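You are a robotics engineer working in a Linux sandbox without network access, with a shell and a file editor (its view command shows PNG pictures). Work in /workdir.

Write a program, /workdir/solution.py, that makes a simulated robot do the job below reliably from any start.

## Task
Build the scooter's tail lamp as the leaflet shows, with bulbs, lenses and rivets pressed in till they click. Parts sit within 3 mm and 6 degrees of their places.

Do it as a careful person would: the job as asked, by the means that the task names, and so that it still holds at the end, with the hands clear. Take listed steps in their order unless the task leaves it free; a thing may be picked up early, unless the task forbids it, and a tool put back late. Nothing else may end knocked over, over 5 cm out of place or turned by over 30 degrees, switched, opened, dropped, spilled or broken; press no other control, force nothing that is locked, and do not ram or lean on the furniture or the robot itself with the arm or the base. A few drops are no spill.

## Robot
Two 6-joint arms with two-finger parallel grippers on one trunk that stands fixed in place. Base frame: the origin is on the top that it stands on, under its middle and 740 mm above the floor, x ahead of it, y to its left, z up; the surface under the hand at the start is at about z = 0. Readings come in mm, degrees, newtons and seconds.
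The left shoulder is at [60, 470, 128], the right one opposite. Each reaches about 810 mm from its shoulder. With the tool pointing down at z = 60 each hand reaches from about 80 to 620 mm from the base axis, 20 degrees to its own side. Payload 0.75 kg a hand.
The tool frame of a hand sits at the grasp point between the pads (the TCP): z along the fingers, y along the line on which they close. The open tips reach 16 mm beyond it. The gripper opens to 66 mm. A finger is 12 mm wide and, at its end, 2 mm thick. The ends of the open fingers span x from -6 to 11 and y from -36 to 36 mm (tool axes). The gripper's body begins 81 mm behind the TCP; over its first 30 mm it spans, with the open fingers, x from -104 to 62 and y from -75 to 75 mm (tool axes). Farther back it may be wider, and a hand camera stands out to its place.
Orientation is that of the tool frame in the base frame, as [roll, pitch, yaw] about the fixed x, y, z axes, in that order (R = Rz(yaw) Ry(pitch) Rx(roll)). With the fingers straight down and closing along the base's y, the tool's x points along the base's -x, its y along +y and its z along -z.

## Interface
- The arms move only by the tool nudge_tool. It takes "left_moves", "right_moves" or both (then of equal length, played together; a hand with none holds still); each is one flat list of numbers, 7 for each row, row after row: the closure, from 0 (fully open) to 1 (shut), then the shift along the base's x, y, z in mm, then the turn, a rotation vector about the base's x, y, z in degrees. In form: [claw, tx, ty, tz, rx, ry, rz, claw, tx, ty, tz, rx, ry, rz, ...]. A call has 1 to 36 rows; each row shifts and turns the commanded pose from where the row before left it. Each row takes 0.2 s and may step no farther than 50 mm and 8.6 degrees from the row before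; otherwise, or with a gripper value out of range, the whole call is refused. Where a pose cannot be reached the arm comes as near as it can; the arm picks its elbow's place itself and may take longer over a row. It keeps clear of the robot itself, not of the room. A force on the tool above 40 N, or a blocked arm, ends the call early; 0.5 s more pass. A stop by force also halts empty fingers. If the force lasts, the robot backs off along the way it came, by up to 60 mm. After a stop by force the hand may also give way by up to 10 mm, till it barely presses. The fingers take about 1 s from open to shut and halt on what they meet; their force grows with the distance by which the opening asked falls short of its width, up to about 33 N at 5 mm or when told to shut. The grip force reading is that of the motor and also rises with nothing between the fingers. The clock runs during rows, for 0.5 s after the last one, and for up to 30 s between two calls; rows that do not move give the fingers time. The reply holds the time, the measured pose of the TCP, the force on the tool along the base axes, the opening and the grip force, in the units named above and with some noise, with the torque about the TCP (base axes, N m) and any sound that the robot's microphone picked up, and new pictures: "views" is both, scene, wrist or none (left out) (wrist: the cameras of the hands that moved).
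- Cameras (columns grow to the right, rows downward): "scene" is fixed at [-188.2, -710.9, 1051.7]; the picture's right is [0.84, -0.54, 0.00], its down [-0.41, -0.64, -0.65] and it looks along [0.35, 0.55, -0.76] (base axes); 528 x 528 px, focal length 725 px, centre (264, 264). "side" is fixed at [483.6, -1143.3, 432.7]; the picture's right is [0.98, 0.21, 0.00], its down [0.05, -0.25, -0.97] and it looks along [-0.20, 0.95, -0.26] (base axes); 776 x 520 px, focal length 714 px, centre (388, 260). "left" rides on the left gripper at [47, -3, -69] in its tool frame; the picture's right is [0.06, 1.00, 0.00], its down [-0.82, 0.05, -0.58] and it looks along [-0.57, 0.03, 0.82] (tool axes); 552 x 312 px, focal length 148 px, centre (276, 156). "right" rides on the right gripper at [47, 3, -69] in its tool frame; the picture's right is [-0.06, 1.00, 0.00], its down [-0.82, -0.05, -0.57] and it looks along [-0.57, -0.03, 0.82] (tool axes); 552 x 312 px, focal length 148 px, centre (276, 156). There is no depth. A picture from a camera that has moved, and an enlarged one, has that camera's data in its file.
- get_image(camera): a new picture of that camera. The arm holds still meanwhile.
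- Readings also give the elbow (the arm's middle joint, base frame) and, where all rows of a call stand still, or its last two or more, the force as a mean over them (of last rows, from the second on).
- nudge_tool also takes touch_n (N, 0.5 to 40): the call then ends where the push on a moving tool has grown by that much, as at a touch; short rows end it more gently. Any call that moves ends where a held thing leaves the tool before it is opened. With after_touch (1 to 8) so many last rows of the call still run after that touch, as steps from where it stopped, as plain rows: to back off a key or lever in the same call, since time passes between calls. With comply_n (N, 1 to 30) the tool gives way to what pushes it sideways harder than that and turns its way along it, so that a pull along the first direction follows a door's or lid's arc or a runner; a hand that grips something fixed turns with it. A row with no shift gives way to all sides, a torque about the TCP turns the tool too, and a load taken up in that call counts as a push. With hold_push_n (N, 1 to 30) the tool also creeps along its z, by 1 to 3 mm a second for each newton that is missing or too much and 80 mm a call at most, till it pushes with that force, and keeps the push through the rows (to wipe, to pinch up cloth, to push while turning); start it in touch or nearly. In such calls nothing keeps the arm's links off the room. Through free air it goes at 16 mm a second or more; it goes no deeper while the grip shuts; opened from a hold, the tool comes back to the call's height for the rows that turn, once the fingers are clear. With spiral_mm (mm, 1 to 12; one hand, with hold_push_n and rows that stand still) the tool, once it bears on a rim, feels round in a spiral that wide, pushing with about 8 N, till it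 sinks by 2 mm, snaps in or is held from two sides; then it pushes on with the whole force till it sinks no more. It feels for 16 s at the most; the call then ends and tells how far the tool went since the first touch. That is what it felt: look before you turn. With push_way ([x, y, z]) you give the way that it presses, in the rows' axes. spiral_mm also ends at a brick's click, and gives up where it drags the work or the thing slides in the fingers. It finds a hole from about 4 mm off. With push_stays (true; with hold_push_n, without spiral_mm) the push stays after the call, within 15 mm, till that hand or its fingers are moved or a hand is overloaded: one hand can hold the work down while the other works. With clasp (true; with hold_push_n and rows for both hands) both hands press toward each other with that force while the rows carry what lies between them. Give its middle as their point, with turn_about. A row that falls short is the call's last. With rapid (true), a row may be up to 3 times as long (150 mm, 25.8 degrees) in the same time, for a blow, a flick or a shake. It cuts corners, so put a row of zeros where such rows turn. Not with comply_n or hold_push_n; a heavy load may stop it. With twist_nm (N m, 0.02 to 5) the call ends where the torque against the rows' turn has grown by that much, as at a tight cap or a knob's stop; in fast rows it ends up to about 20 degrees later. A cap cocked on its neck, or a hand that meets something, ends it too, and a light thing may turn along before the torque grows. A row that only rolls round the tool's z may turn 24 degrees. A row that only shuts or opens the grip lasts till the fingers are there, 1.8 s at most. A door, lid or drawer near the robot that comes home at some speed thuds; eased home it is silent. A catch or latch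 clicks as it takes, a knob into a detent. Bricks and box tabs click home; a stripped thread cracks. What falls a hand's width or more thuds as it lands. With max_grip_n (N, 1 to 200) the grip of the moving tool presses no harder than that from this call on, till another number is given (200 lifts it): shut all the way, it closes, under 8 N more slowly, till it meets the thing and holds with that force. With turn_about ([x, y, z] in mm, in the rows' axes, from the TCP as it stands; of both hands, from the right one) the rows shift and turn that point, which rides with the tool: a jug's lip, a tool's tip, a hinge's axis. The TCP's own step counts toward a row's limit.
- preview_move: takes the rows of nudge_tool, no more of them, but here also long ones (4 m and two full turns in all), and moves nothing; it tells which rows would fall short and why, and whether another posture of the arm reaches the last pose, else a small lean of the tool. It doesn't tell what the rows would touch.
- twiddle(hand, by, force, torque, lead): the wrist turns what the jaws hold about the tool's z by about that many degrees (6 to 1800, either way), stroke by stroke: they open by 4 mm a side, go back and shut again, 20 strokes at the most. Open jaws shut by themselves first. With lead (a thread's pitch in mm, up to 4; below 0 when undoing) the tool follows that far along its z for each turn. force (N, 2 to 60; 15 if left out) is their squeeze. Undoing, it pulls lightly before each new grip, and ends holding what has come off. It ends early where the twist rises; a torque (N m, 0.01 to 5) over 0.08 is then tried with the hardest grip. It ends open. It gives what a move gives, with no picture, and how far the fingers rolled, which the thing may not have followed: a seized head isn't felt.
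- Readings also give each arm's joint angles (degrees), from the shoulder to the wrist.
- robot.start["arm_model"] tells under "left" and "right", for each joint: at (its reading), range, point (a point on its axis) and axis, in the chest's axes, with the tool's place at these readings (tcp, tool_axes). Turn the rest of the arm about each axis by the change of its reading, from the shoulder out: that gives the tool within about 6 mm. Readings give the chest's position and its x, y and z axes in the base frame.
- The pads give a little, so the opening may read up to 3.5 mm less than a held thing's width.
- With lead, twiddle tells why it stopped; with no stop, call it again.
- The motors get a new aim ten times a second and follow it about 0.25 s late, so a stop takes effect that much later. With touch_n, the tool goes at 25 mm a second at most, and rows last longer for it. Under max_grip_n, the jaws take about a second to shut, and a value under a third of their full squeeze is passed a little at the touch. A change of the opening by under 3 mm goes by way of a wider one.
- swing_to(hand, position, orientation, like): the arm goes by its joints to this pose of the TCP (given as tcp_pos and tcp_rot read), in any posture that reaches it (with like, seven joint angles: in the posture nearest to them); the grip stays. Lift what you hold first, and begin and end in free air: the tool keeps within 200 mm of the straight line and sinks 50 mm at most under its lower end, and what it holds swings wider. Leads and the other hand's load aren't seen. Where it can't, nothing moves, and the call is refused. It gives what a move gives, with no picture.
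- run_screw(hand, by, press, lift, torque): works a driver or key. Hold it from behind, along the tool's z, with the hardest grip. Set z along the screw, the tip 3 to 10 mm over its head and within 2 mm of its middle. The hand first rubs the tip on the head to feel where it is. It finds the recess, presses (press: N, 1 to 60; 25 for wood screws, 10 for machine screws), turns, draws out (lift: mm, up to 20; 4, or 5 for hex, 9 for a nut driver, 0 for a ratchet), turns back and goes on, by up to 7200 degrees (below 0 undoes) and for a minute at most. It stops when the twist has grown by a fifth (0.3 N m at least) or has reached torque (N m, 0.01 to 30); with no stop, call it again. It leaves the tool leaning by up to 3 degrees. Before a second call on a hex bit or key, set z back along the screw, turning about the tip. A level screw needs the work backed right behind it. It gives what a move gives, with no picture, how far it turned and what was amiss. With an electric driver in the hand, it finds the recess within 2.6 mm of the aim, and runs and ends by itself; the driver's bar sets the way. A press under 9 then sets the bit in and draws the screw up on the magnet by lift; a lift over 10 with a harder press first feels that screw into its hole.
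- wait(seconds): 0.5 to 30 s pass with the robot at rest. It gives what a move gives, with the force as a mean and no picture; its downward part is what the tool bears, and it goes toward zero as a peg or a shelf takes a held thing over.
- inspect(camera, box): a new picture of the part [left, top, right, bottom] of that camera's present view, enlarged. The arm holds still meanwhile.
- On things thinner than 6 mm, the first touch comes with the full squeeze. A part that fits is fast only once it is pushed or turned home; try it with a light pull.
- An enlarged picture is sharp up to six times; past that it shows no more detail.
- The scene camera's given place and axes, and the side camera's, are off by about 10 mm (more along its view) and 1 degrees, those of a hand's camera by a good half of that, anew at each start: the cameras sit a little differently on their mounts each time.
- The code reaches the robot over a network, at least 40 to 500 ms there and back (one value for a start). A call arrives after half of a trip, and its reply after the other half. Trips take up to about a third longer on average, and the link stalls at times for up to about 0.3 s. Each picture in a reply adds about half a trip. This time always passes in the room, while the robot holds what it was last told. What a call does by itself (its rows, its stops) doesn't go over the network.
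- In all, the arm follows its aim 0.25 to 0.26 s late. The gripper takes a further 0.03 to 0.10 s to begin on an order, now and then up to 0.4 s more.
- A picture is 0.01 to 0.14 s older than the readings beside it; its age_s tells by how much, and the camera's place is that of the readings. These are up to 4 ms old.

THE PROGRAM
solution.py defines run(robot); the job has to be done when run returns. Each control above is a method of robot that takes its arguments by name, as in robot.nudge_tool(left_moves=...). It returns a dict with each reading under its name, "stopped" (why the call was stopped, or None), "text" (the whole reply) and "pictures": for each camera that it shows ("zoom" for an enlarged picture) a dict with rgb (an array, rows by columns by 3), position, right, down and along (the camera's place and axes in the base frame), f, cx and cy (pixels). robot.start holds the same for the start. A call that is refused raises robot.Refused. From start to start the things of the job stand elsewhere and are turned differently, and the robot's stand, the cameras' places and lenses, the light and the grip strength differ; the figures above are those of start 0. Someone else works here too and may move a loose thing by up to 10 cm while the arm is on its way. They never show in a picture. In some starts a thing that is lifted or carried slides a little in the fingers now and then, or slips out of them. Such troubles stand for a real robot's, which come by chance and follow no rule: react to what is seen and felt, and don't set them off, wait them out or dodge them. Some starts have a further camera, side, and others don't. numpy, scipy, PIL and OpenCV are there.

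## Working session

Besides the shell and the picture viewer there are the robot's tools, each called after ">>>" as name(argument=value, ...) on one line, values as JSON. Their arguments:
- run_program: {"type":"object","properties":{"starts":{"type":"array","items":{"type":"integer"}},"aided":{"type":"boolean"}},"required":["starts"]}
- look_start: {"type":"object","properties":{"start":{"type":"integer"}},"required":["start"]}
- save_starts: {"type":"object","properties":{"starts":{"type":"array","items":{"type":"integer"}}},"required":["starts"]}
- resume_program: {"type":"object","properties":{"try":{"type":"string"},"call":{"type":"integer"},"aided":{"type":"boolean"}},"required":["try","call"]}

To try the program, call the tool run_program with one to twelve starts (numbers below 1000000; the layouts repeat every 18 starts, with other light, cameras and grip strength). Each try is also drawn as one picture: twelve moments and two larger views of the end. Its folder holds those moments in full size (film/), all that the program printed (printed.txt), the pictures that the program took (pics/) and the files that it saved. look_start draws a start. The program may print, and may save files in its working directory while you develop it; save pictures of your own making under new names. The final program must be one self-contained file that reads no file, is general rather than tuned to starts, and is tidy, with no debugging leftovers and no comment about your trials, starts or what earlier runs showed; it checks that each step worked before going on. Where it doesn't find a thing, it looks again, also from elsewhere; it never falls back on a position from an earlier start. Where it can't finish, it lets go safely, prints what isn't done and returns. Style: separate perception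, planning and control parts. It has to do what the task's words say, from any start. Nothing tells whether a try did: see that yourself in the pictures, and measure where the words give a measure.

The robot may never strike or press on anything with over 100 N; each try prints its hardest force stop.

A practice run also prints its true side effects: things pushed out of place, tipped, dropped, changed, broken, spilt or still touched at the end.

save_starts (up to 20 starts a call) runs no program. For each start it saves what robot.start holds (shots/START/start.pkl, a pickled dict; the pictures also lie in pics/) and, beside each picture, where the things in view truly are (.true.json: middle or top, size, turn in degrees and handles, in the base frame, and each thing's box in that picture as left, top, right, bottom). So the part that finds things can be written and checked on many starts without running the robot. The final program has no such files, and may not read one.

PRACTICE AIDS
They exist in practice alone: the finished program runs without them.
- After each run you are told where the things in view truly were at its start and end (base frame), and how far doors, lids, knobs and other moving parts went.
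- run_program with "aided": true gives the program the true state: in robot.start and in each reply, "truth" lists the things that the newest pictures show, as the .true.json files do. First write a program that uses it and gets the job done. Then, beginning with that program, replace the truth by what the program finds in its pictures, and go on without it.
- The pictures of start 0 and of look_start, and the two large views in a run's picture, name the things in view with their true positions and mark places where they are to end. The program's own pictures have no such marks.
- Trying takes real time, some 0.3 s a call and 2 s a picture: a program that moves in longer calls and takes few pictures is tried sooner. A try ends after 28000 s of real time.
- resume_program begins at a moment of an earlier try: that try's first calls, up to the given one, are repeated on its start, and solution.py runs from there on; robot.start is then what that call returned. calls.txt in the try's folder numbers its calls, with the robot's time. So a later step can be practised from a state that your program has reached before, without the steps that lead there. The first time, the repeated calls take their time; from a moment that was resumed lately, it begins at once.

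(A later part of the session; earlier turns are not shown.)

```bash
cd /workdir && cat src/e_find.py
```

```text
@dataclass(eq=False)
class Part:
    kind: Kind
    frame: np.ndarray
    place: float = None                          # where along the housing it sits, once it is home
    clicked: bool = False                        # since it was last picked up
    disturbed: bool = False                      # it may have fallen over
    tried: list = field(default_factory=list)    # tool poses from which taking it has failed
    refused: list = field(default_factory=list)  # places where it has not clicked

    @property
    def centre(self):
        return carry(self.frame, self.kind.shape.centre)

    @property
    def cloud(self):
        return carry(self.frame, self.kind.shape.cloud)

    @property
    def foot(self):
        return self.cloud[:, 2].min()

    @property
    def top(self):
        return self.cloud[:, 2].max()

    @property
    def lying(self):
        return 45 < tilt_of(self.frame) < 135

    @property
    def bodies(self):
        return [(self.frame, solid) for solid in self.kind.shape.solids]


def likeness(kind, views, frames):
    """From 0 to 1: how well the pictures' edges and colours agree with a part in these poses, one for each."""
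    sharp, tinted, total = [], [], 1
    for view, frame in zip(views, frames):
        eye = carry(inverse(frame), view.eye)
        edges = kind.shape.plain.edges(eye)
        pixels, normals = view.trace(edges, frame)
        normals = normals * max(1.0, 0.35 * view.pixels_per_mm(frame[:3, 3]))
        spots = pixels[:, None] + normals[:, None] * np.linspace(-1, 1, 5)[:, None]
        drops = (sample(view.logs, spots - way[:, None]) - sample(view.logs, spots + way[:, None])
                 for way in (normals, normals[:, ::-1] * (1, -1)))
        across, along = (edge_strength(drop, edges.contrast[:, None]) for drop in drops)
        sharp += list(np.clip((across - 2 * abs(along)).max(1) / 0.08, 0, 1)[view.shows(pixels)])
        tinted += list(view.coloured(carry(frame, kind.shape.skin(eye)), kind.colour))
        total = max(total, len(edges))
    if len(sharp) < 0.35 * total or not tinted:
        return 0.0
    return np.mean(sharp) * min(1.0, np.mean(tinted) / 0.8) * min(1.0, 0.5 + 0.6 * len(sharp) / total)


def spread_of(frame, about, sizes):
    """Nudges of a frame that stand for shifts and turns along the axes of another one."""
    local = inverse(frame) @ about
    return np.array([difference(pose(), local @ nudged(pose(), step / 1000) @ inverse(local)) * 1000
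                     for step in np.diag(sizes)])


class Scan:
    """Slides the parts' outlines over a picture that is laid on the bench."""
    LEVEL, TILE, BORDER, WAYS, UNSEEN = 15.0, 48, 190, 12, 0.45

    def __init__(self, view, area):
        self.view = view
        self.low, high = np.round(area + [[-80], [80]])
        logs, valid = view.plan(self.low, high, self.LEVEL)
        left, top, width, height = cv2.boundingRect(valid.astype(np.uint8))
        crop = np.s_[top:top + max(height, 8), left:left + max(width, 8)]
        self.logs, self.valid, self.low = logs[crop], valid[crop], self.low + (top, left)
        slopes = np.gradient(cv2.GaussianBlur(self.logs, (0, 0), 0.6), axis=(0, 1))
        ways = [edge_strength(slopes[0] * np.cos(turn) + slopes[1] * np.sin(turn), ANY)
                for turn in np.arange(self.WAYS) * np.pi / self.WAYS]
        edges = [cv2.dilate(np.clip((ways[k] - 2.5 * ways[k - self.WAYS // 2]) / 0.03, 0, 1), np.ones((3, 3)))
                 for k in range(self.WAYS)]
        # One layer for each direction of edge, and a last one for the colour that is looked for.
        layers = np.array([np.where(self.valid, layer, self.UNSEEN) for layer in edges + [0]], np.float32)
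        layers = np.pad(layers, [(0, 0)] + [(self.BORDER, self.BORDER + self.TILE)] * 2, constant_values=self.UNSEEN)
        self.colour = layers[-1, self.BORDER:-self.BORDER - self.TILE, self.BORDER:-self.BORDER - self.TILE]
        self.windows = np.lib.stride_tricks.sliding_window_view(layers, (self.TILE,) * 2, axis=(1, 2))

    def candidates(self, kind, rest):
        """Likely poses of a kind of part that rests in a given way, with their scores."""
        tinted = self.view.has_colour(self.logs, kind.colour) & self.valid
        reach = norm(carry(rest, kind.shape.cloud)[:, :2]).max()
        solid = cv2.morphologyEx(tinted.astype(np.float32), cv2.MORPH_OPEN, np.ones((2, 2)))
        enough = cv2.boxFilter(solid, -1, (int(1.4 * reach),) * 2, normalize=False) > 0.3 * reach * kind.width
        self.colour[:] = np.where(self.valid, tinted, self.UNSEEN)
        yaws = np.arange(0, 360 if Part(kind, rest).lying else 180 if kind.oblong else 1, np.clip(250 / reach, 2.5, 15))
        found = []
        for row in range(0, len(enough), self.TILE):
            for column in range(0, enough.shape[1], self.TILE):
                if not enough[row:row + self.TILE, column:column + self.TILE].any():
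                    continue
                frames = [flat_pose(*(self.low + (row, column) + self.TILE // 2), 0, yaw) @ rest for yaw in yaws]
                scores = np.array([self._scores(kind.shape.plain, frame) for frame in frames])
                for i, j in peaks_of(np.maximum(scores.max(0) - 0.3, 0), 5, 3):
                    shift = (i - self.TILE // 2, j - self.TILE // 2, 0)
                    found.append((scores[:, i, j].max(), shifted(frames[scores[:, i, j].argmax()], shift)))
        return found

    def _scores(self, shape, frame):
        eye = self.view.eye

        def laid(points):
            rays = carry(frame, points) - eye
            return eye[:2] + rays[:, :2] * (self.LEVEL - eye[2]) / rays[:, 2:] - self.low

        def mean_of(layers, spots):
            spots = np.clip(np.round(spots).astype(int) + self.BORDER - self.TILE // 2,
                            0, np.array(self.windows.shape[1:3]) - 1)
            return self.windows[layers, spots[:, 0], spots[:, 1]].mean(0)

        edges, skin = self._looks(shape, tuple(np.round(carry(inverse(frame), eye) / 40) * 40))
        spots = laid(edges.points)
        along = laid(edges.points + edges.along) - spots
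        ways = np.round(np.arctan2(-along[:, 0], along[:, 1]) / np.pi * self.WAYS).astype(int) % self.WAYS
        return mean_of(ways, spots) * np.minimum(mean_of(-1, laid(skin)) / 0.8, 1)

    @staticmethod
    @functools.lru_cache(maxsize=1000)
    def _looks(shape, eye):
        return shape.edges(np.array(eye)), shape.skin(np.array(eye))


class Sighting:
    """A part's likely pose, fitted in each of the distant pictures that show its place."""

    def __init__(self, part, views, least_shown=0.3):
        self.kind = part.kind
        self.views = [view for view in views if view.shows(view.project(part.cloud)).mean() > least_shown]
        turn = 5 if part.kind.oblong or part.lying else 0.01
        spread = spread_of(part.frame, pose(part.centre), (3, 3, 2, 0.01, 0.01, turn))
        self.fits = [fit_edges(part.kind.shape.plain, [view], part.frame, spread, 4.0) for view in self.views]

    def score(self, hidden_by=()):
        return likeness(self.kind, [view.without(hidden_by) for view in self.views], [fit.frame for fit in self.fits])

    def part(self):
        return Part(self.kind, max(self.fits, key=lambda fit: fit.support * fit.shown).frame)


def find_parts(views, area, known, wanted, fallen=False):
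    """The wanted kinds of part, as many of each as the list names, where no known body stands."""
    views = [view.without(known) for view in views]
    sought = [(kind, rest, []) for kind in dict.fromkeys(wanted) for rest in kind.rests(fallen)]
    for scan in (Scan(view, area) for view in views):
        for kind, rest, candidates in sought:
            candidates += scan.candidates(kind, rest)
    ranking = []
    for kind, rest, candidates in sought:
        spots = []
        for _, frame in sorted(candidates, key=lambda candidate: -candidate[0]):
            if len(spots) < 14 and all(norm(frame[:3, 3] - spot) > 8 for spot in spots):
                spots.append(frame[:3, 3])
                sighting = Sighting(Part(kind, frame), views)
                trust = (0.6 if outside(area, frame[:3, 3]).any() else 1.0) * (0.9 if tilt_of(rest) else 1.0)
                if trust * sighting.score() > 0.4:
                    ranking.append((trust * sighting.score() * kind.shape.size.prod() ** 0.17, sighting))
    parts, bodies = [], []
    for _, sighting in sorted(ranking, key=lambda entry: -entry[0]):
        if sighting.score(bodies) > 0.4:
            needed = sum(part.kind is sighting.kind for part in parts) < wanted.count(sighting.kind)
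            if needed:
                parts.append(replace(sighting.part(), disturbed=fallen))
            if needed or sighting.score() > 0.65:
                bodies += sighting.part().bodies
    return parts


def has_gone(part, views, others):
    """Whether pictures that show a part's place show it empty."""
    sighting = Sighting(part, [view.without(others) for view in views], 0.9)
    return bool(sighting.views) and sighting.score() < 0.25


def find_leaflets(views):
    """The sheets of paper that lean at the far side of the bench, as bodies."""
    paper, lean = ((-0.02, 0.1), (-0.03, 0.16), (-0.4, 0.8)), 27.0
    low, high = np.array([350, -620]), np.array([760, 620])
    sheets = np.zeros(high - low, np.uint8)
    for view in views:
        logs, valid = view.plan(low, high, 0.0)
        sheets |= valid & view.has_colour(logs, paper)
    sheets = cv2.morphologyEx(sheets, cv2.MORPH_CLOSE, np.ones((7, 7)))
    sheets = cv2.morphologyEx(sheets, cv2.MORPH_OPEN, np.ones((5, 45)))
    bodies = []
    for contour in cv2.findContours(sheets, cv2.RETR_EXTERNAL, cv2.CHAIN_APPROX_SIMPLE)[0]:
        corners = cv2.approxPolyDP(cv2.convexHull(contour), 4, True)[:, 0, ::-1] + low
        sides = [(a, b) for a, b in zip(corners, np.roll(corners, -1, 0)) if (b - a)[1] > 2 * abs(b - a)[0]]
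        if cv2.contourArea(contour) < 1200 or not sides:
            continue
        a, b = max(sides, key=lambda side: norm(side[1] - side[0]))
        half = norm(b - a) / 2
        frame = (flat_pose(*(a + b) / 2, 0, np.degrees(np.arctan2(a[0] - b[0], b[1] - a[1])))
                 @ pose((-3, 0, 0), rot((0, lean, 0))))
        face = carry(frame, [(0, y, z) for y in np.linspace(-half, half, 30) for z in range(5, 120, 5)])
        if np.concatenate([view.coloured(face, paper) for view in views]).mean() > 0.4:
            bodies.append((frame, prism(1, 0, 305, (29, half + 2), (30, 0))))
    return bodies


def find_board(views, area):
    """The board for spare bulbs, found by a pair of its black sockets, as bodies."""
    spots = 0
    for view in views:
        logs, valid = view.plan(*np.round(area), 15.0)
        grey = cv2.GaussianBlur(logs.mean(2), (0, 0), 3)
        spots = np.maximum(spots, (cv2.erode(grey, RING) - grey) * valid)
    peaks = peaks_of(cv2.GaussianBlur(spots, (0, 0), 2), 10, 12) + area[0]
    frames = [flat_pose(*(a + b) / 2, 0, np.degrees(np.arctan2(a[0] - b[0], b[1] - a[1])))
              for a, b in itertools.permutations(peaks, 2) if abs(norm(b - a) - 50) < 5]
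    best = max((Sighting(Part(BOARD, frame), views) for frame in frames), key=Sighting.score, default=None)
    return best.part().bodies if best and best.score() > 0.5 else []


class PartlyHidden:
    """A shape less those of its edges that other bodies hide."""

    def __init__(self, shape, frame, bodies):
        self.shape = shape
        self.bodies = [(inverse(where) @ frame, solid) for where, solid in bodies
                       if solid.distance(carry(inverse(where) @ frame, shape.bulk)).min() < 50]

    def edges(self, eye):
        edges = self.shape.edges(eye)
        for into, solid in self.bodies:
            edges = edges[~solid.covers(carry(into, eye), carry(into, edges.points + 0.5 * UP))]
        return edges


def best_fit(shape, view, guess, spread, reach, starts, good=0.7):
    """Fit from a guess and, while that is not good, from other starts; one of those has to do clearly better."""
    best = fit_edges(shape, [view], guess, spread, reach)
    for start in starts:
        if best.support > good:
            break
        fit = fit_edges(shape, [view], guess, spread, reach, start)
        if fit.support * min(1, fit.shown / 0.3) > best.support + 0.07:
            best = fit
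    return best


def with_blade(shape, view, frame, spread, trust=0.0):
    """Fit a bulb in every turn about its own axis; the given turn counts for so much more than the others."""
    spread = np.vstack([spread, (0, 0, 0, 0, 0, 10)])
    fits = [fit_edges(shape, [view], frame @ flat_pose(0, 0, 0, turn), spread, 1.2) for turn in range(0, 180, 15)]
    return max(fits, key=lambda fit: fit.support + trust * (fit is fits[0]))


def play_of(part, across, up):
    """How unsure the pose of a loose part is, given how unsure its position is."""
    tilt, turn = 6 if part.lying or part.foot > 20 else 0.01, 5 if part.lying or part.kind.oblong else 0.01
    return spread_of(part.frame, pose(part.centre), (across, across, up, tilt, tilt, turn))


def fit_loose(part, view, bodies, level, shifts=()):
    """Fit a loose part from its supposed pose, on the bench's top if the picture allows that."""
    shape = PartlyHidden(part.kind.shape.plain, part.frame, bodies)
    fit = best_fit(shape, view, part.frame, play_of(part, 5, 4), 5.0, [shifted(part.frame, shift) for shift in shifts])
    seen = Part(part.kind, fit.frame)
    if seen.foot > level + 5:
        return fit
    sight = seen.centre - view.eye
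    guess = shifted(fit.frame, sight * (level - seen.foot) / sight[2])
    standing = fit_edges(shape, [view], guess, play_of(part, 3, 0.5), 2.0)
    return standing if standing.support > fit.support - 0.03 else fit


def other_rests(part, view, foot):
    """The part in each way of resting, where the picture would show it in the same place."""
    for rest in (Part(part.kind, frame) for frame in part.kind.rests()):
        sight = part.centre - view.eye
        spot = view.eye + sight * (foot + rest.centre[2] - view.eye[2]) / sight[2]
        for yaw in range(0, 360 if rest.lying else 1, 30):
            yield Part(part.kind, flat_pose(*spot[:2], foot, yaw_of(part.frame) + yaw) @ rest.frame)


def locate(part, view, bodies, level):
    """A loose part's pose in a close picture, or None if it is not there. The level is that of the bench's top."""
    kind, shifts = part.kind, [(0, 0, 8), (6, 0, 0), (-6, 0, 0), (0, 6, 0), (0, -6, 0)]

    def merit(fit):
        return fit.support * min(1, fit.shown / 0.5) - 0.1 * (Part(kind, fit.frame).foot > level + 5)

    fit = fit_loose(part, view, bodies, level, shifts)
    if merit(fit) < (0.8 if part.disturbed else 0.5):
        rough = [fit_loose(other, view, bodies, level) for other in other_rests(Part(kind, fit.frame), view, part.foot)]
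        other = max((fit_loose(Part(kind, other.frame), view, bodies, level, shifts)
                     for other in sorted(rough, key=merit)[-4:]), key=merit)
        fit = other if merit(other) > max(0.6, merit(fit) + 0.12) else fit
    if fit.support < 0.5 or fit.shown < 0.3 or likeness(kind, [view], [fit.frame]) < 0.15:
        return None
    if kind.shape.plain is not kind.shape:
        fit = with_blade(kind.shape, view, fit.frame, play_of(Part(kind, fit.frame), 3, 0.5))
    return fit.frame


def locate_in_hand(kind, view, held):
    """A part's pose in the tool's frame. It may have slid along the pads or swung between them."""
    guess, pad = view.tool @ held, view.tool @ pose(Hand.PAD)
    spread = spread_of(guess, pad, (3, 0.6, 3, 1, 6, 1))
    slides = [(x, 0, z, 0, swing, 0) for swing in (0, 14, -14) for x in (0, 5, -5) for z in (0, 5, 10, -5)]
    starts = [nudged(pad, np.array(slide, float)) @ inverse(pad) @ guess for slide in slides[1:]]
    starts += [guess @ flat_pose(side * x, 0) for x in np.arange(10, kind.shape.size[0] / 2, 5) for side in (1, -1)]
    fit = best_fit(kind.shape.plain, view, guess, spread, 3.0, starts)
    if fit.support < 0.5:
        return None
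    if kind.shape.plain is not kind.shape:
        fit = with_blade(kind.shape, view, fit.frame, spread, trust=0.07)
    return inverse(view.tool) @ fit.frame


def sits_at(part, view, bodies):
    """Whether a picture shows a part in the pose in which it is taken to be."""
    shape = PartlyHidden(part.kind.shape.plain, part.frame, bodies)
    fit = fit_edges(shape, [view], part.frame, (1.5, 1.5, 1.5, 1.5, 1.5, 1.5), 2.5)
    off, sight = Part(part.kind, fit.frame).centre - part.centre, part.centre - view.eye
    return (fit.support > 0.45 and norm(np.cross(off, unit(sight))) < 3
            and abs(off @ unit(sight)) < 2 + norm(sight) / 50 and norm(difference(part.frame, fit.frame)[3:]) < 6)
```

```bash
cd /workdir && cat src/f_plan.py
```

```text
# =============================================================================
# Planning
# =============================================================================

CLEAR_HEIGHT = 58.0     # above every loose part


def gaps_to(bodies, points, enough):
    """The distance from some points to each body that may be nearer than enough."""
    low, high, gaps = points.min(0), points.max(0), []
    for frame, solid in bodies:
        centre = carry(frame, solid.centre)
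        if norm(np.clip(centre, low, high) - centre) < solid.radius + enough:
            near = points[norm(points - centre) < solid.radius + enough]
            gaps.append(solid.distance(carry(inverse(frame), near)).min(initial=enough))
    return np.array(gaps)


class Bench:
    """What stands where, and how much room a hand has."""

    def __init__(self, housing, arms):
        self.housing = housing
        self.area = np.array([(0, -335), (600, 425)]) + (0, housing[1, 3])     # this job's share of the bench
        self.parts = []
        self.leaflets = []
        self.board = []
        self.levels = [housing[2, 3]]       # where the bench's top has been seen
        self.robot = [(pose(), solid) for solid in (prism(50, 0, 45), prism(38, 0, 130, at=(-8, 0)),
                                                    prism(30, 0, 600, at=(-40, 0)))]
        self.robot += [(flat_pose(*arm.links.shoulder[:2]), solid) for arm in arms
                       for solid in (prism(108, 0, 12), Solid([(84, 0), (68, 78)]), prism(50, 0, 165))]
        self.fixed = self.robot + [(housing, solid) for solid in HOUSING.solids]

    @property
    def level(self):
        return np.median(self.levels)

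    def seat(self, kind, place):
        return self.housing @ pose((place, 0, kind.seat))

    def is_at(self, part, place):
        """Whether a part, as it was last seen, is in that seat."""
        off, kind = inverse(self.seat(part.kind, place)) @ part.frame, part.kind
        turn = wrap(yaw_of(off), kind.period) if kind.oblong else 0.0
        return norm(off[:3, 3] * (1, 1, 0.6)) < 3 and tilt_of(off) < 5 and abs(turn) < 5

    def next_kind(self):
        return next((kind for kind in ORDER if self.free_places(kind)), None)

    def loose(self, kind):
        return [part for part in self.parts if part.kind is kind and part.place is None]

    def seated(self):
        return [part for part in self.parts if part.place is not None]

    def uncovered(self, part):
        return not any(other.top > part.top and abs(other.place - part.place) < other.kind.shape.size[0] / 2
                       for other in self.seated())

    def free_places(self, kind):
        taken = [part.place for part in self.parts if part.kind is kind]
        return [place for place in kind.places if place not in taken]

    def missing(self):
        return [kind for kind in ORDER
                for _ in range(len(kind.places) - sum(part.kind is kind for part in self.parts))]

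    def part_bodies(self, but=None):
        return [body for part in self.parts if part is not but for body in part.bodies]

    def bodies(self, but=None):
        return self.fixed + self.leaflets + self.part_bodies(but)

    def room(self, points, but=None, enough=12.0):
        """The distance from some points to the bench's top and to each thing, as far as it matters."""
        floor = min(self.level, but.foot) if but else self.level
        bodies = self.bodies(but) + self.board
        return np.r_[min(enough, 2 * (points[:, 2].min() - floor)), gaps_to(bodies, points, enough)]

    def nearness_to_robot(self, points):
        """From 0, if the points are well away from the robot's own body, to 1."""
        return 1 - gaps_to(self.robot, points, 50.0).min(initial=50.0) / 50

    def trespass(self, points):
        """How far low points reach in among the neighbouring jobs' things."""
        return outside(self.area, points[points[:, 2] < 90])[:, 1].max(initial=0)


@dataclass
class Grasp:
    arm: Arm
    hold: np.ndarray      # the tool's pose in the part's frame
    width: float          # of what lies between the fingers
    opening: float
    cost: float
    goal: np.ndarray = None


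def posture_cost(arm, tool):
    """How awkward a tool pose is for an arm; infinite if it is out of reach."""
    margin, q = arm.links.margin(tool), arm.links.solve(tool)
    if abs(tool[2, 1]) > 0.6 or margin < 3 or arm.links.margin(shifted(tool, 45 * UP)) < 0:
        return np.inf
    return (max(0, 25 - margin) / 12) ** 2 + (q[3] / 40) ** 2 + (q[5] / 110) ** 2 + (tool[2, 1] / 0.1) ** 2


def crowding_cost(bench, tool, opening, but):
    """How cramped a hand is; infinite if something is in its way."""
    points = carry(tool, HAND.points(opening))
    room = bench.room(points, but)
    if room.min() < -0.5:
        return np.inf
    return ((12 / np.maximum(room, 1) - 1 + 12 * np.maximum(1 - room, 0)).sum() + bench.trespass(points) / 8
            + 10 * bench.nearness_to_robot(carry(tool, HAND.span)))


def pose_cost(bench, arm, tool, opening, but):
    cost = posture_cost(arm, tool)
    return cost + crowding_cost(bench, tool, opening, but) if cost < np.inf else cost


def holds_on(part, cramped):
    """Ways to hold a part as it stands or lies: tool poses in its frame, each with its awkwardness."""
    kind, tilt, foot = part.kind, tilt_of(part.frame), part.foot
    yaws = np.arange(0, 360, 180 if kind.oblong else 5 if cramped else 15)
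    slides = {0.0: 0.0}
    if kind.oblong or cramped:
        slides.update({side * 0.16 * kind.shape.size[0]: 2.0 for side in (1, -1)})
    if tilt < 45:
        leans = {lean: ((lean - 10) / 14) ** 2 for lean in range(-40 if cramped else -20, 41, 10)}
    elif tilt < 135:
        if kind.oblong and abs(part.frame[2, 1]) > 0.5:
            return
        yaws = np.degrees(np.arctan2(part.frame[2, 1], part.frame[2, 0])) + np.array([0, 180])
        leans = {side * lean: 4.0 - 2 * side for lean in (24, 30, 36, 42, 48, 54, 60, 66, 80, 90, 100) for side in (1, -1)}
    else:
        leans = {side * lean: 2.0 for lean in range(128, 165, 6) for side in (1, -1)}
    for lean, slide, yaw in itertools.product(leans, slides, yaws):
        angle = np.radians(abs(lean))
        height = kind.tips_at + 7 * np.cos(angle) + 5 * np.sin(angle)
        if abs(lean) > 70:
            height = kind.shape.solids[0].centre[2]
        pad = flat_pose(0, 0, height, yaw) @ pose((slide if kind.oblong else np.clip(slide, -3, 3), 0, 0),
                                                  hand_rotation(0, lean))
        if not kind.oblong and slide * lean > 0:
            continue
        tool = part.frame @ pad @ pose(-Hand.PAD)
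        short = foot + 2.0 - carry(tool, HAND.finger[:10])[:, 2].min()
        yield inverse(part.frame) @ shifted(tool, max(0, short) * UP), leans[lean] + slides[slide]


def end_holds(part):
    """Ways to hold a lying part by its two ends, where there is no room beside it."""
    axis = part.frame[:3, 2]
    yaw = np.degrees(np.arctan2(axis[1], axis[0]))
    pad = np.r_[part.centre[:2], max(part.centre[2], part.foot + 9.5)]
    return [(inverse(part.frame) @ pose(pad, hand_rotation(yaw + turn, lean)) @ pose(-Hand.PAD), 6 + abs(lean) / 10)
            for turn in (90, -90) for lean in (-45, -35, -20, 0, 20, 35, 45, 55)]


def wall_holds():
    """Ways to pinch the surround by one long wall, where there is no room to span it."""
    return [(pose((0, side * 26.2, 11.5), hand_rotation(yaw, lean)) @ pose(-Hand.PAD), 5 + abs(lean) / 10)
            for side in (1, -1) for yaw in (0, 180) for lean in (0, 15, 30)]


def feasible(bench, arms, part, holds, width):
    """Those holds that an arm can take where the part is now, as grasps."""
    grasps = []
    for hold, cost in holds:
        tool = part.frame @ hold
        postures = [posture_cost(arm, tool) for arm in arms]
        if min(postures) < np.inf:
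            crowding, opening = min((crowding_cost(bench, tool, opening, part) + 24 / (opening - width), opening)
                                    for opening in np.minimum(width + np.array([14, 7]), Arm.OPENING))
            cost += crowding + 6 * sum(norm(difference(tool, failed)[3:]) < 25 for failed in part.tried)
            grasps += [Grasp(arm, hold, width, opening, cost + posture) for arm, posture in zip(arms, postures)]
    return [grasp for grasp in grasps if grasp.cost < np.inf]


def grasps_of(bench, arms, part):
    grasps = feasible(bench, arms, part, holds_on(part, False), part.kind.width)
    if all(grasp.cost > 18 for grasp in grasps):
        grasps = feasible(bench, arms, part, holds_on(part, True), part.kind.width)
    if part.lying:
        grasps += feasible(bench, arms, part, end_holds(part), part.kind.shape.size[2])
    if not grasps and part.kind is SURROUND and tilt_of(part.frame) < 45:
        grasps = feasible(bench, arms, part, wall_holds(), 4.2)
    return grasps


def turns_of(kind, goal, seated):
    """A goal, in each turn about its own axis in which a part may end up there."""
    step = kind.period if kind.period and (seated or kind.oblong) else 15
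    return [goal @ flat_pose(0, 0, 0, turn) for turn in np.arange(0, 360, step)]


def plan_grasp(bench, part, grasps, goals, seated=True):
    """The handiest of these grasps that can take a part to each of some goals, or None."""
    best, known = None, {}

    def put_cost(grasp, frame):
        key = grasp.arm.side, tuple(np.round(frame @ grasp.hold, 2).ravel())
        if key not in known:
            known[key] = pose_cost(bench, grasp.arm, frame @ grasp.hold, grasp.width + 6, part)
        return known[key]

    turns = [turns_of(part.kind, goal, seated) for goal in goals]
    for grasp in sorted(grasps, key=lambda g: g.cost):
        if best and grasp.cost > best.cost:
            break
        puts = [min(frames, key=lambda frame: put_cost(grasp, frame)) for frames in turns]
        cost = grasp.cost + sum(put_cost(grasp, frame) for frame in puts)
        if cost < (best.cost if best else np.inf):
            best = replace(grasp, cost=cost, goal=puts[0])
    return best


def free_spots(bench, part):
    """Poses for a part on a clear piece of the bench, where the arms reach well.

    One that is upside down is righted by way of its side, onto which a round one sinks by itself.
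    """
    tilt, middle = tilt_of(part.frame), bench.housing[:2, 3] * (1, 0)
    tip = 0 if tilt < 45 else 90 if tilt < 135 or part.kind.oblong else 102
    spots = [np.array([x, y]) for x in range(130, 441, 30) for y in range(-150, 151, 30)]
    for gap in (45.0, 25.0, 10.0):
        for x, y in sorted(spots, key=lambda spot: norm((spot - middle) * (0.5, 1))):
            for yaw in range(0, 360, 30) if tip else (90,):
                frame = flat_pose(x, y, bench.level, yaw) @ part.kind.resting(tip, on_end=tip > 0)
                if bench.room(carry(frame, part.kind.shape.bulk), part, gap)[1:].min(initial=gap) >= gap:
                    yield frame


def plan_shift(bench, arms, part, grasps, seat):
    """The handiest way to put a part down elsewhere, so that it can be taken to its seat from there."""
    plans = []
    for spot in itertools.islice(free_spots(bench, part), 48):
        grasp, moved = plan_grasp(bench, part, grasps, [spot], False), replace(part, frame=spot, tried=[])
        if grasp:
            later = copy.copy(bench)
            later.parts = [moved if other is part else other for other in bench.parts]
            onward = plan_grasp(later, moved, grasps_of(later, arms, moved), [seat])
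            plans.append((grasp.cost + (onward.cost if onward else 100), grasp))
        if sum(cost < 100 for cost, _ in plans) > 3:
            break
    return min(plans, key=lambda plan: plan[0])[1] if plans else None


def plan_put(bench, arm, part, held, goal, width, seated):
    """The turn of a goal that suits a part as it really lies in the hand, or None."""
    goals = turns_of(part.kind, goal, seated)
    costs = [pose_cost(bench, arm, shifted(turned, 2.5 * UP) @ inverse(held), width + 4, part) for turned in goals]
    return goals[np.argmin(costs)] if min(costs) < np.inf else None


def plan_push(bench, arms, part):
    """An arm and a tool pose for pressing on a part's top with the shut fingers, and the point that touches."""
    top, plans = np.r_[part.centre[:2], part.top], []
    for arm, yaw, lean in itertools.product(arms, range(0, 360, 15), (-20, -10, 0, 10, 20)):
        tip = Hand.TIP + (4 * np.sign(lean), 0, 0)
        tool = pose(top, hand_rotation(yaw, lean)) @ pose(-tip)
        plans.append((pose_cost(bench, arm, tool, 0, part) + abs(lean) / 10, arm, tool, tip))
    return min(plans, key=lambda plan: plan[0])[1:]


def choose_part(bench, arms, kind):
    """Which loose part goes next, and to which place; twins are shared out so that both go easily."""
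    parts, places = bench.loose(kind), bench.free_places(kind)
    if len(places) == 1:
        return parts[0], places[0]
    costs = {}
    for part in parts:
        grasps = grasps_of(bench, arms, part)
        for place in places:
            grasp = plan_grasp(bench, part, grasps, [bench.seat(kind, place)])
            in_the_way = norm((part.centre - bench.seat(kind, place)[:3, 3])[:2]) < 25
            costs[part, place] = (grasp.cost if grasp else 100) + 400 * part.refused.count(place) - 200 * in_the_way
    sharings = [list(zip(parts, order)) for order in itertools.permutations(places)]
    return min(min(sharings, key=lambda pairs: sum(costs[pair] for pair in pairs)), key=costs.get)


def raised(tool, points, height):
    """A tool pose, lifted till the points that ride with it are all above a height."""
    return shifted(tool, max(0.0, height - carry(tool, points)[:, 2].min()) * UP)


def raised_clear(bench, tool, points, height, but=None):
    """A raised tool pose in which no part is next to the points, nor between the fingers."""
    points = np.vstack([points, *HAND.fingers(0)])
    tool = raised(tool, points, height)
    while gaps_to(bench.part_bodies(but), carry(tool, points), 8.0).min(initial=8.0) < 8:
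        tool = shifted(tool, 5 * UP)
    return tool


def plan_route(bench, arm, goal, points, but=None):
    """Tool poses that lead up, across and down to a goal, as low as is safe."""
    start, routes = arm.tool, []
    sweep = norm((carry(goal, points) - carry(start, points))[:, :2]).max()
    for height in ((0.0,) if sweep < 25 else ()) + (CLEAR_HEIGHT, 75, 100, 140, 200):
        ends = [raised(tool, points, height) for tool in (start, goal)]
        clouds = [carry(arm.links.forward(q), points) for q in arm.links.line(*ends, 14.0, 8.0)]
        room = min(bench.room(cloud, but, 15.0).min() - min(bench.trespass(cloud), 8.0) for cloud in clouds)
        beyond_reach = max(0.0, -min(arm.links.margin(end) for end in ends) - 6)
        routes.append((room - 2 * beyond_reach, ends + [goal]))
        if routes[-1][0] > min(14.0, 2 + sweep / 5):
            break
    return max(routes, key=lambda route: route[0])[1]


def plan_view(bench, camera, spot, distance=330.0, yaw=0.0):
    """A tool pose from which a camera looks down on a spot as steeply as it can, and its slant."""
    arm, target = camera.arm, np.r_[spot[:2], 0.0]
    axis = unit(np.cross(target - arm.links.shoulder, UP))
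    for slant in range(0, 55, 3):
        tool = camera.watching(target, distance, rot(axis * slant) @ hand_rotation(yaw, -6), ahead=6)
        if arm.links.margin(tool) > 3 and bench.room(carry(tool, HAND.points(Arm.OPENING)), None, 25.0).min() > 20:
            return tool, slant
    return None, np.inf
```

>>> run_program(starts=[106,107,108,109,110,111,112,113])

```text
start 106: the program ran to its end; ended at 742 s after 292 calls; force stops 0; side effects: none; picture: runs/025_start106/film.png
truly, at the start (base frame, mm): long reflector middle [340.0, -71.0, 10.0], turned -4.0 degrees; round reflector middle [326.0, 260.0, 10.0], turned -18.0 degrees; round reflector middle [129.0, -11.0, 10.0], turned 139.0 degrees; black lamp surround middle [461.0, -195.0, 7.0], turned 96.0 degrees; clear stop bulb middle [142.0, -81.0, 21.0], turned 60.0 degrees; clear stop bulb middle [172.0, -142.0, 21.0], turned -49.0 degrees; orange indicator bulb middle [104.0, -182.0, 19.0], turned 95.0 degrees; orange indicator bulb middle [129.0, -290.0, 19.0], turned 84.0 degrees; red lens middle [426.0, 197.0, 24.0], turned 10.0 degrees; orange lens middle [183.0, 242.0, 24.0], turned 155.0 degrees; orange lens middle [412.0, 109.0, 24.0], turned 91.0 degrees; push rivet middle [188.0, -228.0, 12.0], turned 81.0 degrees; push rivet middle [229.0, -150.0, 12.0], turned 42.0 degrees; large lapped valve middle [274.0, -405.0, 40.0], turned -90.0 degrees; bulb board middle [303.0, -255.0, 10.0], turned -90.0 degrees; small lapped valve middle [274.0, -465.0, 40.0], turned -90.0 degrees
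truly, at the end (base frame, mm): long reflector middle [263.0, -40.0, 44.0], turned 90.0 degrees; round reflector middle [263.0, 35.0, 44.0], turned -32.0 degrees; round reflector middle [263.0, -117.0, 44.0], turned -160.0 degrees; black lamp surround middle [263.0, -39.0, 41.0], turned 90.0 degrees; clear stop bulb middle [263.0, -60.0, 57.0], turned 90.0 degrees; clear stop bulb middle [263.0, -20.0, 57.0], turned -90.0 degrees; orange indicator bulb middle [263.0, 36.0, 55.0], turned 91.0 degrees; orange indicator bulb middle [263.0, -116.0, 55.0], turned 90.0 degrees; red lens middle [263.0, -40.0, 58.0], turned -90.0 degrees; orange lens middle [263.0, 36.0, 58.0], turned -175.0 degrees; orange lens middle [263.0, -116.0, 58.0], turned 61.0 degrees; push rivet middle [263.0, 77.0, 37.0], turned 111.0 degrees; push rivet middle [263.0, -157.0, 37.0], turned 118.0 degrees; large lapped valve middle [274.0, -405.0, 40.0], turned -90.0 degrees; small lapped valve middle [274.0, -465.0, 40.0], turned -90.0 degrees; piston box middle [275.0, 460.0, 25.0], turned -86.0 degrees
truly, parts that move: brown carton back top flap turns from 90 (shut) to 0 (open) degrees: 0 at the start, 0 to 0 on the way, 0 at the end
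The tail lamp is built.
snaps 9 pops 0

start 107: the program ran to its end; ended at 712 s after 308 calls; force stops 0; side effects: none; picture: runs/025_start107/film.png
truly, at the start (base frame, mm): long reflector middle [305.0, 158.0, 10.0], turned -170.0 degrees; round reflector middle [328.0, -51.0, 10.0], turned 54.0 degrees; round reflector middle [147.0, 161.0, 10.0], turned 62.0 degrees; black lamp surround middle [463.0, 1.0, 7.0], turned -95.0 degrees; clear stop bulb middle [179.0, -81.0, 21.0], turned -40.0 degrees; clear stop bulb middle [205.0, -169.0, 21.0], turned -114.0 degrees; orange indicator bulb middle [336.0, -170.0, 19.0], turned 7.0 degrees; orange indicator bulb middle [462.0, -252.0, 19.0], turned -130.0 degrees; red lens middle [352.0, 53.0, 24.0], turned -150.0 degrees; orange lens middle [478.0, 221.0, 24.0], turned -45.0 degrees; orange lens middle [284.0, 250.0, 24.0], turned 82.0 degrees; push rivet middle [390.0, -31.0, 12.0], turned 101.0 degrees; push rivet middle [217.0, -234.0, 12.0], turned -18.0 degrees; bulb board middle [303.0, -255.0, 10.0], turned -90.0 degrees; large lapped valve middle [274.0, -405.0, 40.0], turned -90.0 degrees; hollow dowel middle [225.0, -405.0, 18.0], turned -90.0 degrees
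truly, at the end (base frame, mm): long reflector middle [263.0, -40.0, 44.0], turned 90.0 degrees; round reflector middle [263.0, -116.0, 44.0], turned 114.0 degrees; round reflector middle [263.0, 35.0, 44.0], turned 76.0 degrees; black lamp surround middle [263.0, -39.0, 41.0], turned -90.0 degrees; clear stop bulb middle [263.0, -20.0, 57.0], turned -90.0 degrees; clear stop bulb middle [263.0, -60.0, 57.0], turned -90.0 degrees; orange indicator bulb middle [263.0, 36.0, 55.0], turned 90.0 degrees; orange indicator bulb middle [263.0, -116.0, 55.0], turned -90.0 degrees; red lens middle [263.0, -40.0, 58.0], turned 90.0 degrees; orange lens middle [263.0, 36.0, 58.0], turned -75.0 degrees; orange lens middle [263.0, -116.0, 58.0], turned 82.0 degrees; push rivet middle [263.0, 77.0, 37.0], turned 74.0 degrees; push rivet middle [263.0, -157.0, 37.0], turned 33.0 degrees; large lapped valve middle [274.0, -405.0, 40.0], turned -90.0 degrees; small lapped valve middle [274.0, -465.0, 40.0], turned -90.0 degrees; piston box middle [275.0, 460.0, 25.0], turned -86.0 degrees
truly, parts that move: brown carton right top flap turns from 90 (shut) to 0 (open) degrees: -0 at the start, -0 to -0 on the way, -0 at the end
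Setback: the red lens is not where it was
The tail lamp is built.
snaps 9 pops 0

start 108: the program ran to its end; ended at 641 s after 299 calls; force stops 0; side effects: none; picture: runs/025_start108/film.png
truly, at the start (base frame, mm): long reflector middle [185.0, -54.0, 10.0], turned 137.0 degrees; round reflector middle [95.0, 58.0, 10.0], turned 16.0 degrees; round reflector middle [388.0, 143.0, 10.0], turned -45.0 degrees; black lamp surround middle [462.0, -99.0, 7.0], turned -86.0 degrees; clear stop bulb middle [129.0, -155.0, 21.0], turned -7.0 degrees; clear stop bulb middle [332.0, -98.0, 21.0], turned 94.0 degrees; orange indicator bulb middle [236.0, 104.0, 19.0], turned -123.0 degrees; orange indicator bulb middle [146.0, -280.0, 19.0], turned -5.0 degrees; red lens middle [266.0, 278.0, 24.0], turned -140.0 degrees; orange lens middle [324.0, 57.0, 24.0], turned 53.0 degrees; orange lens middle [434.0, 224.0, 24.0], turned -140.0 degrees; push rivet middle [389.0, -112.0, 12.0], turned -4.0 degrees; push rivet middle [450.0, -298.0, 12.0], turned -175.0 degrees; bulb board middle [303.0, -255.0, 10.0], turned -90.0 degrees; large lapped valve middle [274.0, -405.0, 40.0], turned -90.0 degrees; tail lamp leaflet middle [640.0, 30.0, 133.0], turned -93.0 degrees
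truly, at the end (base frame, mm): long reflector middle [263.0, -40.0, 44.0], turned 90.0 degrees; round reflector middle [263.0, -116.0, 44.0], turned 46.0 degrees; round reflector middle [263.0, 37.0, 44.0], turned -60.0 degrees; black lamp surround middle [263.0, -40.0, 41.0], turned -90.0 degrees; clear stop bulb middle [263.0, -60.0, 57.0], turned -90.0 degrees; clear stop bulb middle [263.0, -20.0, 57.0], turned 90.0 degrees; orange indicator bulb middle [263.0, 36.0, 55.0], turned -90.0 degrees; orange indicator bulb middle [263.0, -116.0, 55.0], turned -90.0 degrees; red lens middle [263.0, -40.0, 58.0], turned 90.0 degrees; orange lens middle [263.0, 36.0, 58.0], turned -7.0 degrees; orange lens middle [263.0, -116.0, 58.0], turned 174.0 degrees; push rivet middle [263.0, -157.0, 37.0], turned 40.0 degrees; push rivet middle [263.0, 77.0, 37.0], turned -116.0 degrees; large lapped valve middle [274.0, -405.0, 40.0], turned -90.0 degrees; small lapped valve middle [274.0, -465.0, 40.0], turned -90.0 degrees; piston box middle [275.0, 460.0, 25.0], turned -86.0 degrees
truly, parts that move: brown carton back top flap turns from 90 (shut) to 0 (open) degrees: 0 at the start, 0 to 0 on the way, 0 at the end
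The tail lamp is built.
snaps 9 pops 0

start 109: the program ran to its end; ended at 649 s after 293 calls; force stops 0; side effects: none; picture: runs/025_start109/film.png
truly, at the start (base frame, mm): long reflector middle [397.0, -145.0, 10.0], turned -105.0 degrees; round reflector middle [131.0, -33.0, 10.0], turned 60.0 degrees; round reflector middle [385.0, 161.0, 10.0], turned -62.0 degrees; black lamp surround middle [493.0, 6.0, 7.0], turned 90.0 degrees; clear stop bulb middle [181.0, 38.0, 21.0], turned -15.0 degrees; clear stop bulb middle [120.0, -148.0, 21.0], turned -143.0 degrees; orange indicator bulb middle [156.0, -300.0, 19.0], turned 131.0 degrees; orange indicator bulb middle [205.0, -128.0, 19.0], turned -138.0 degrees; red lens middle [343.0, 26.0, 24.0], turned -68.0 degrees; orange lens middle [270.0, 240.0, 24.0], turned -57.0 degrees; orange lens middle [136.0, 160.0, 24.0], turned -66.0 degrees; push rivet middle [305.0, -80.0, 12.0], turned 46.0 degrees; push rivet middle [456.0, -287.0, 12.0], turned -27.0 degrees; large lapped valve middle [274.0, -405.0, 40.0], turned -90.0 degrees; red rubber seal middle [380.0, -433.0, 14.0], turned -90.0 degrees; small lapped valve middle [274.0, -465.0, 40.0], turned -90.0 degrees
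truly, at the end (base frame, mm): long reflector middle [263.0, -40.0, 44.0], turned -90.0 degrees; round reflector middle [263.0, -116.0, 44.0], turned -31.0 degrees; round reflector middle [263.0, 36.0, 44.0], turned -77.0 degrees; black lamp surround middle [263.0, -40.0, 41.0], turned 90.0 degrees; clear stop bulb middle [263.0, -60.0, 57.0], turned -90.0 degrees; clear stop bulb middle [263.0, -20.0, 57.0], turned -90.0 degrees; orange indicator bulb middle [263.0, -116.0, 55.0], turned 90.0 degrees; orange indicator bulb middle [263.0, 36.0, 55.0], turned -90.0 degrees; red lens middle [263.0, -40.0, 58.0], turned -90.0 degrees; orange lens middle [263.0, 36.0, 58.0], turned -42.0 degrees; orange lens middle [263.0, -116.0, 58.0], turned -96.0 degrees; push rivet middle [263.0, -157.0, 37.0], turned -59.0 degrees; push rivet middle [263.0, 77.0, 37.0], turned 33.0 degrees; large lapped valve middle [274.0, -405.0, 40.0], turned -90.0 degrees; small lapped valve middle [274.0, -465.0, 40.0], turned -90.0 degrees; piston box middle [275.0, 460.0, 25.0], turned -86.0 degrees
truly, parts that move: brown carton right top flap turns from 90 (shut) to 0 (open) degrees: -0 at the start, -0 to -0 on the way, -0 at the end
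The tail lamp is built.
snaps 10 pops 1

start 110: the program ran to its end; ended at 672 s after 310 calls; force stops 0; side effects: none; picture: runs/025_start110/film.png
truly, at the start (base frame, mm): long reflector middle [368.0, -38.0, 10.0], turned 77.0 degrees; round reflector middle [117.0, 26.0, 10.0], turned -58.0 degrees; round reflector middle [86.0, 176.0, 10.0], turned -90.0 degrees; black lamp surround middle [464.0, -64.0, 7.0], turned 91.0 degrees; clear stop bulb middle [445.0, -242.0, 21.0], turned -115.0 degrees; clear stop bulb middle [107.0, -159.0, 21.0], turned 79.0 degrees; orange indicator bulb middle [178.0, -44.0, 19.0], turned -73.0 degrees; orange indicator bulb middle [391.0, -125.0, 19.0], turned 56.0 degrees; red lens middle [432.0, 303.0, 24.0], turned -155.0 degrees; orange lens middle [388.0, 198.0, 24.0], turned -33.0 degrees; orange lens middle [303.0, 182.0, 24.0], turned -160.0 degrees; push rivet middle [309.0, 8.0, 12.0], turned 52.0 degrees; push rivet middle [182.0, -79.0, 12.0], turned 65.0 degrees; bulb board middle [303.0, -255.0, 10.0], turned -90.0 degrees; large lapped valve middle [274.0, -405.0, 40.0], turned -90.0 degrees; hollow dowel middle [225.0, -405.0, 18.0], turned -90.0 degrees
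truly, at the end (base frame, mm): long reflector middle [263.0, -39.0, 44.0], turned 90.0 degrees; round reflector middle [264.0, -116.0, 44.0], turned -14.0 degrees; round reflector middle [263.0, 37.0, 44.0], turned -60.0 degrees; black lamp surround middle [263.0, -40.0, 41.0], turned 90.0 degrees; clear stop bulb middle [263.0, -20.0, 57.0], turned -90.0 degrees; clear stop bulb middle [263.0, -60.0, 57.0], turned 90.0 degrees; orange indicator bulb middle [263.0, -116.0, 55.0], turned -90.0 degrees; orange indicator bulb middle [263.0, 36.0, 55.0], turned 90.0 degrees; red lens middle [263.0, -40.0, 58.0], turned 90.0 degrees; orange lens middle [263.0, 36.0, 58.0], turned -48.0 degrees; orange lens middle [263.0, -116.0, 58.0], turned 156.0 degrees; push rivet middle [263.0, -157.0, 37.0], turned -23.0 degrees; push rivet middle [263.0, 77.0, 37.0], turned 55.0 degrees; large lapped valve middle [274.0, -405.0, 40.0], turned -90.0 degrees; small lapped valve middle [274.0, -465.0, 40.0], turned -90.0 degrees; piston box middle [275.0, 460.0, 25.0], turned -86.0 degrees
truly, parts that move: brown carton right top flap turns from 90 (shut) to 0 (open) degrees: -0 at the start, -0 to -0 on the way, -0 at the end
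The tail lamp is built.
snaps 9 pops 0

start 111: the program ran to its end; ended at 641 s after 294 calls; force stops 0; side effects: none; picture: runs/025_start111/film.png
truly, at the start (base frame, mm): long reflector middle [137.0, 37.0, 10.0], turned 3.0 degrees; round reflector middle [82.0, 102.0, 10.0], turned 162.0 degrees; round reflector middle [329.0, -100.0, 10.0], turned 33.0 degrees; black lamp surround middle [465.0, -40.0, 7.0], turned -90.0 degrees; clear stop bulb middle [423.0, -273.0, 21.0], turned -53.0 degrees; clear stop bulb middle [119.0, -57.0, 21.0], turned 83.0 degrees; orange indicator bulb middle [290.0, -346.0, 19.0], turned -34.0 degrees; orange indicator bulb middle [115.0, -123.0, 19.0], turned 24.0 degrees; red lens middle [357.0, 165.0, 24.0], turned 159.0 degrees; orange lens middle [143.0, 200.0, 24.0], turned -163.0 degrees; orange lens middle [360.0, 18.0, 24.0], turned -10.0 degrees; push rivet middle [389.0, -178.0, 12.0], turned 139.0 degrees; push rivet middle [366.0, -48.0, 12.0], turned 28.0 degrees; bulb board middle [303.0, -255.0, 10.0], turned -90.0 degrees; large lapped valve middle [274.0, -405.0, 40.0], turned -90.0 degrees; red rubber seal middle [380.0, -433.0, 14.0], turned -90.0 degrees
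truly, at the end (base frame, mm): long reflector middle [263.0, -40.0, 44.0], turned 90.0 degrees; round reflector middle [264.0, -116.0, 44.0], turned 161.0 degrees; round reflector middle [263.0, 36.0, 44.0], turned 108.0 degrees; black lamp surround middle [263.0, -40.0, 41.0], turned -90.0 degrees; clear stop bulb middle [263.0, -60.0, 57.0], turned -91.0 degrees; clear stop bulb middle [263.0, -20.0, 57.0], turned 90.0 degrees; orange indicator bulb middle [263.0, -116.0, 55.0], turned -90.0 degrees; orange indicator bulb middle [263.0, 36.0, 55.0], turned -90.0 degrees; red lens middle [263.0, -40.0, 58.0], turned 90.0 degrees; orange lens middle [263.0, 36.0, 58.0], turned -117.0 degrees; orange lens middle [263.0, -116.0, 58.0], turned -10.0 degrees; push rivet middle [263.0, -157.0, 37.0], turned -176.0 degrees; push rivet middle [263.0, 77.0, 37.0], turned -3.0 degrees; large lapped valve middle [274.0, -405.0, 40.0], turned -90.0 degrees; small lapped valve middle [274.0, -465.0, 40.0], turned -90.0 degrees; piston box middle [275.0, 460.0, 25.0], turned -86.0 degrees
truly, parts that move: brown carton back top flap turns from 90 (shut) to 0 (open) degrees: 0 at the start, 0 to 0 on the way, 0 at the end
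The tail lamp is built.
snaps 9 pops 0

start 112: the program ran to its end; ended at 810 s after 304 calls; force stops 0; side effects: none; picture: runs/025_start112/film.png
truly, at the start (base frame, mm): long reflector middle [111.0, 38.0, 10.0], turned 20.0 degrees; round reflector middle [332.0, -17.0, 10.0], turned 131.0 degrees; round reflector middle [131.0, 187.0, 10.0], turned -24.0 degrees; black lamp surround middle [449.0, 38.0, 7.0], turned -92.0 degrees; clear stop bulb middle [212.0, -91.0, 21.0], turned -87.0 degrees; clear stop bulb middle [142.0, -240.0, 21.0], turned -95.0 degrees; orange indicator bulb middle [193.0, -261.0, 19.0], turned 145.0 degrees; orange indicator bulb middle [119.0, -135.0, 19.0], turned -173.0 degrees; red lens middle [328.0, 269.0, 24.0], turned 74.0 degrees; orange lens middle [474.0, 396.0, 24.0], turned -49.0 degrees; orange lens middle [314.0, -102.0, 24.0], turned -21.0 degrees; push rivet middle [425.0, -162.0, 12.0], turned -112.0 degrees; push rivet middle [346.0, 103.0, 12.0], turned 35.0 degrees; bulb board middle [304.0, -205.0, 10.0], turned -90.0 degrees; tail lamp leaflet middle [632.0, -6.0, 133.0], turned -88.0 degrees; large lapped valve middle [274.0, -355.0, 40.0], turned -90.0 degrees
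truly, at the end (base frame, mm): long reflector middle [263.0, 10.0, 44.0], turned 90.0 degrees; round reflector middle [263.0, -66.0, 44.0], turned 176.0 degrees; round reflector middle [263.0, 87.0, 44.0], turned 0.0 degrees; black lamp surround middle [263.0, 10.0, 41.0], turned -90.0 degrees; clear stop bulb middle [263.0, 30.0, 57.0], turned -90.0 degrees; clear stop bulb middle [263.0, -10.0, 57.0], turned -90.0 degrees; orange indicator bulb middle [263.0, 86.0, 55.0], turned 90.0 degrees; orange indicator bulb middle [263.0, -66.0, 55.0], turned 93.0 degrees; red lens middle [263.0, 10.0, 58.0], turned 90.0 degrees; orange lens middle [263.0, 86.0, 58.0], turned 176.0 degrees; orange lens middle [263.0, -66.0, 58.0], turned 53.0 degrees; push rivet middle [263.0, -107.0, 37.0], turned -68.0 degrees; push rivet middle [263.0, 127.0, 37.0], turned 5.0 degrees; small lapped valve middle [274.0, -415.0, 40.0], turned -90.0 degrees; large lapped valve middle [274.0, -355.0, 40.0], turned -90.0 degrees; piston box middle [275.0, 510.0, 25.0], turned -86.0 degrees
Setback: the fingers have not closed on the round reflector
The tail lamp is built.
snaps 9 pops 0

start 113: the program ran to its end; ended at 684 s after 317 calls; force stops 0; side effects: none; picture: runs/025_start113/film.png
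truly, at the start (base frame, mm): long reflector middle [183.0, -81.0, 10.0], turned -121.0 degrees; round reflector middle [362.0, 364.0, 10.0], turned -90.0 degrees; round reflector middle [181.0, 282.0, 10.0], turned 70.0 degrees; black lamp surround middle [453.0, -6.0, 7.0], turned -95.0 degrees; clear stop bulb middle [486.0, -167.0, 21.0], turned 87.0 degrees; clear stop bulb middle [350.0, 4.0, 21.0], turned -179.0 degrees; orange indicator bulb middle [189.0, -245.0, 19.0], turned 100.0 degrees; orange indicator bulb middle [113.0, -51.0, 19.0], turned 172.0 degrees; red lens middle [196.0, 123.0, 24.0], turned 67.0 degrees; orange lens middle [358.0, 139.0, 24.0], turned -114.0 degrees; orange lens middle [330.0, 223.0, 24.0], turned 71.0 degrees; push rivet middle [326.0, -105.0, 12.0], turned 142.0 degrees; push rivet middle [450.0, -289.0, 12.0], turned -40.0 degrees; bulb board middle [303.0, -205.0, 10.0], turned -90.0 degrees; large lapped valve middle [274.0, -355.0, 40.0], turned -90.0 degrees; hollow dowel middle [225.0, -355.0, 18.0], turned -90.0 degrees
truly, at the end (base frame, mm): long reflector middle [263.0, 10.0, 44.0], turned -90.0 degrees; round reflector middle [263.0, 87.0, 44.0], turned -135.0 degrees; round reflector middle [263.0, -67.0, 44.0], turned 55.0 degrees; black lamp surround middle [263.0, 9.0, 41.0], turned -90.0 degrees; clear stop bulb middle [263.0, -10.0, 57.0], turned 90.0 degrees; clear stop bulb middle [263.0, 30.0, 57.0], turned -90.0 degrees; orange indicator bulb middle [263.0, -66.0, 55.0], turned 89.0 degrees; orange indicator bulb middle [263.0, 86.0, 55.0], turned 90.0 degrees; red lens middle [263.0, 10.0, 58.0], turned 90.0 degrees; orange lens middle [263.0, 86.0, 58.0], turned -128.0 degrees; orange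 lens middle [263.0, -66.0, 58.0], turned 41.0 degrees; push rivet middle [263.0, 127.0, 37.0], turned 157.0 degrees; push rivet middle [263.0, -107.0, 37.0], turned 50.0 degrees; small lapped valve middle [274.0, -415.0, 40.0], turned -90.0 degrees; large lapped valve middle [274.0, -355.0, 40.0], turned -90.0 degrees; hollow dowel middle [225.0, -415.0, 18.0], turned -90.0 degrees
Setback: the clear bulb is not where it was
Setback: the fingers have not closed on the surround
The tail lamp is built.
snaps 9 pops 0
```

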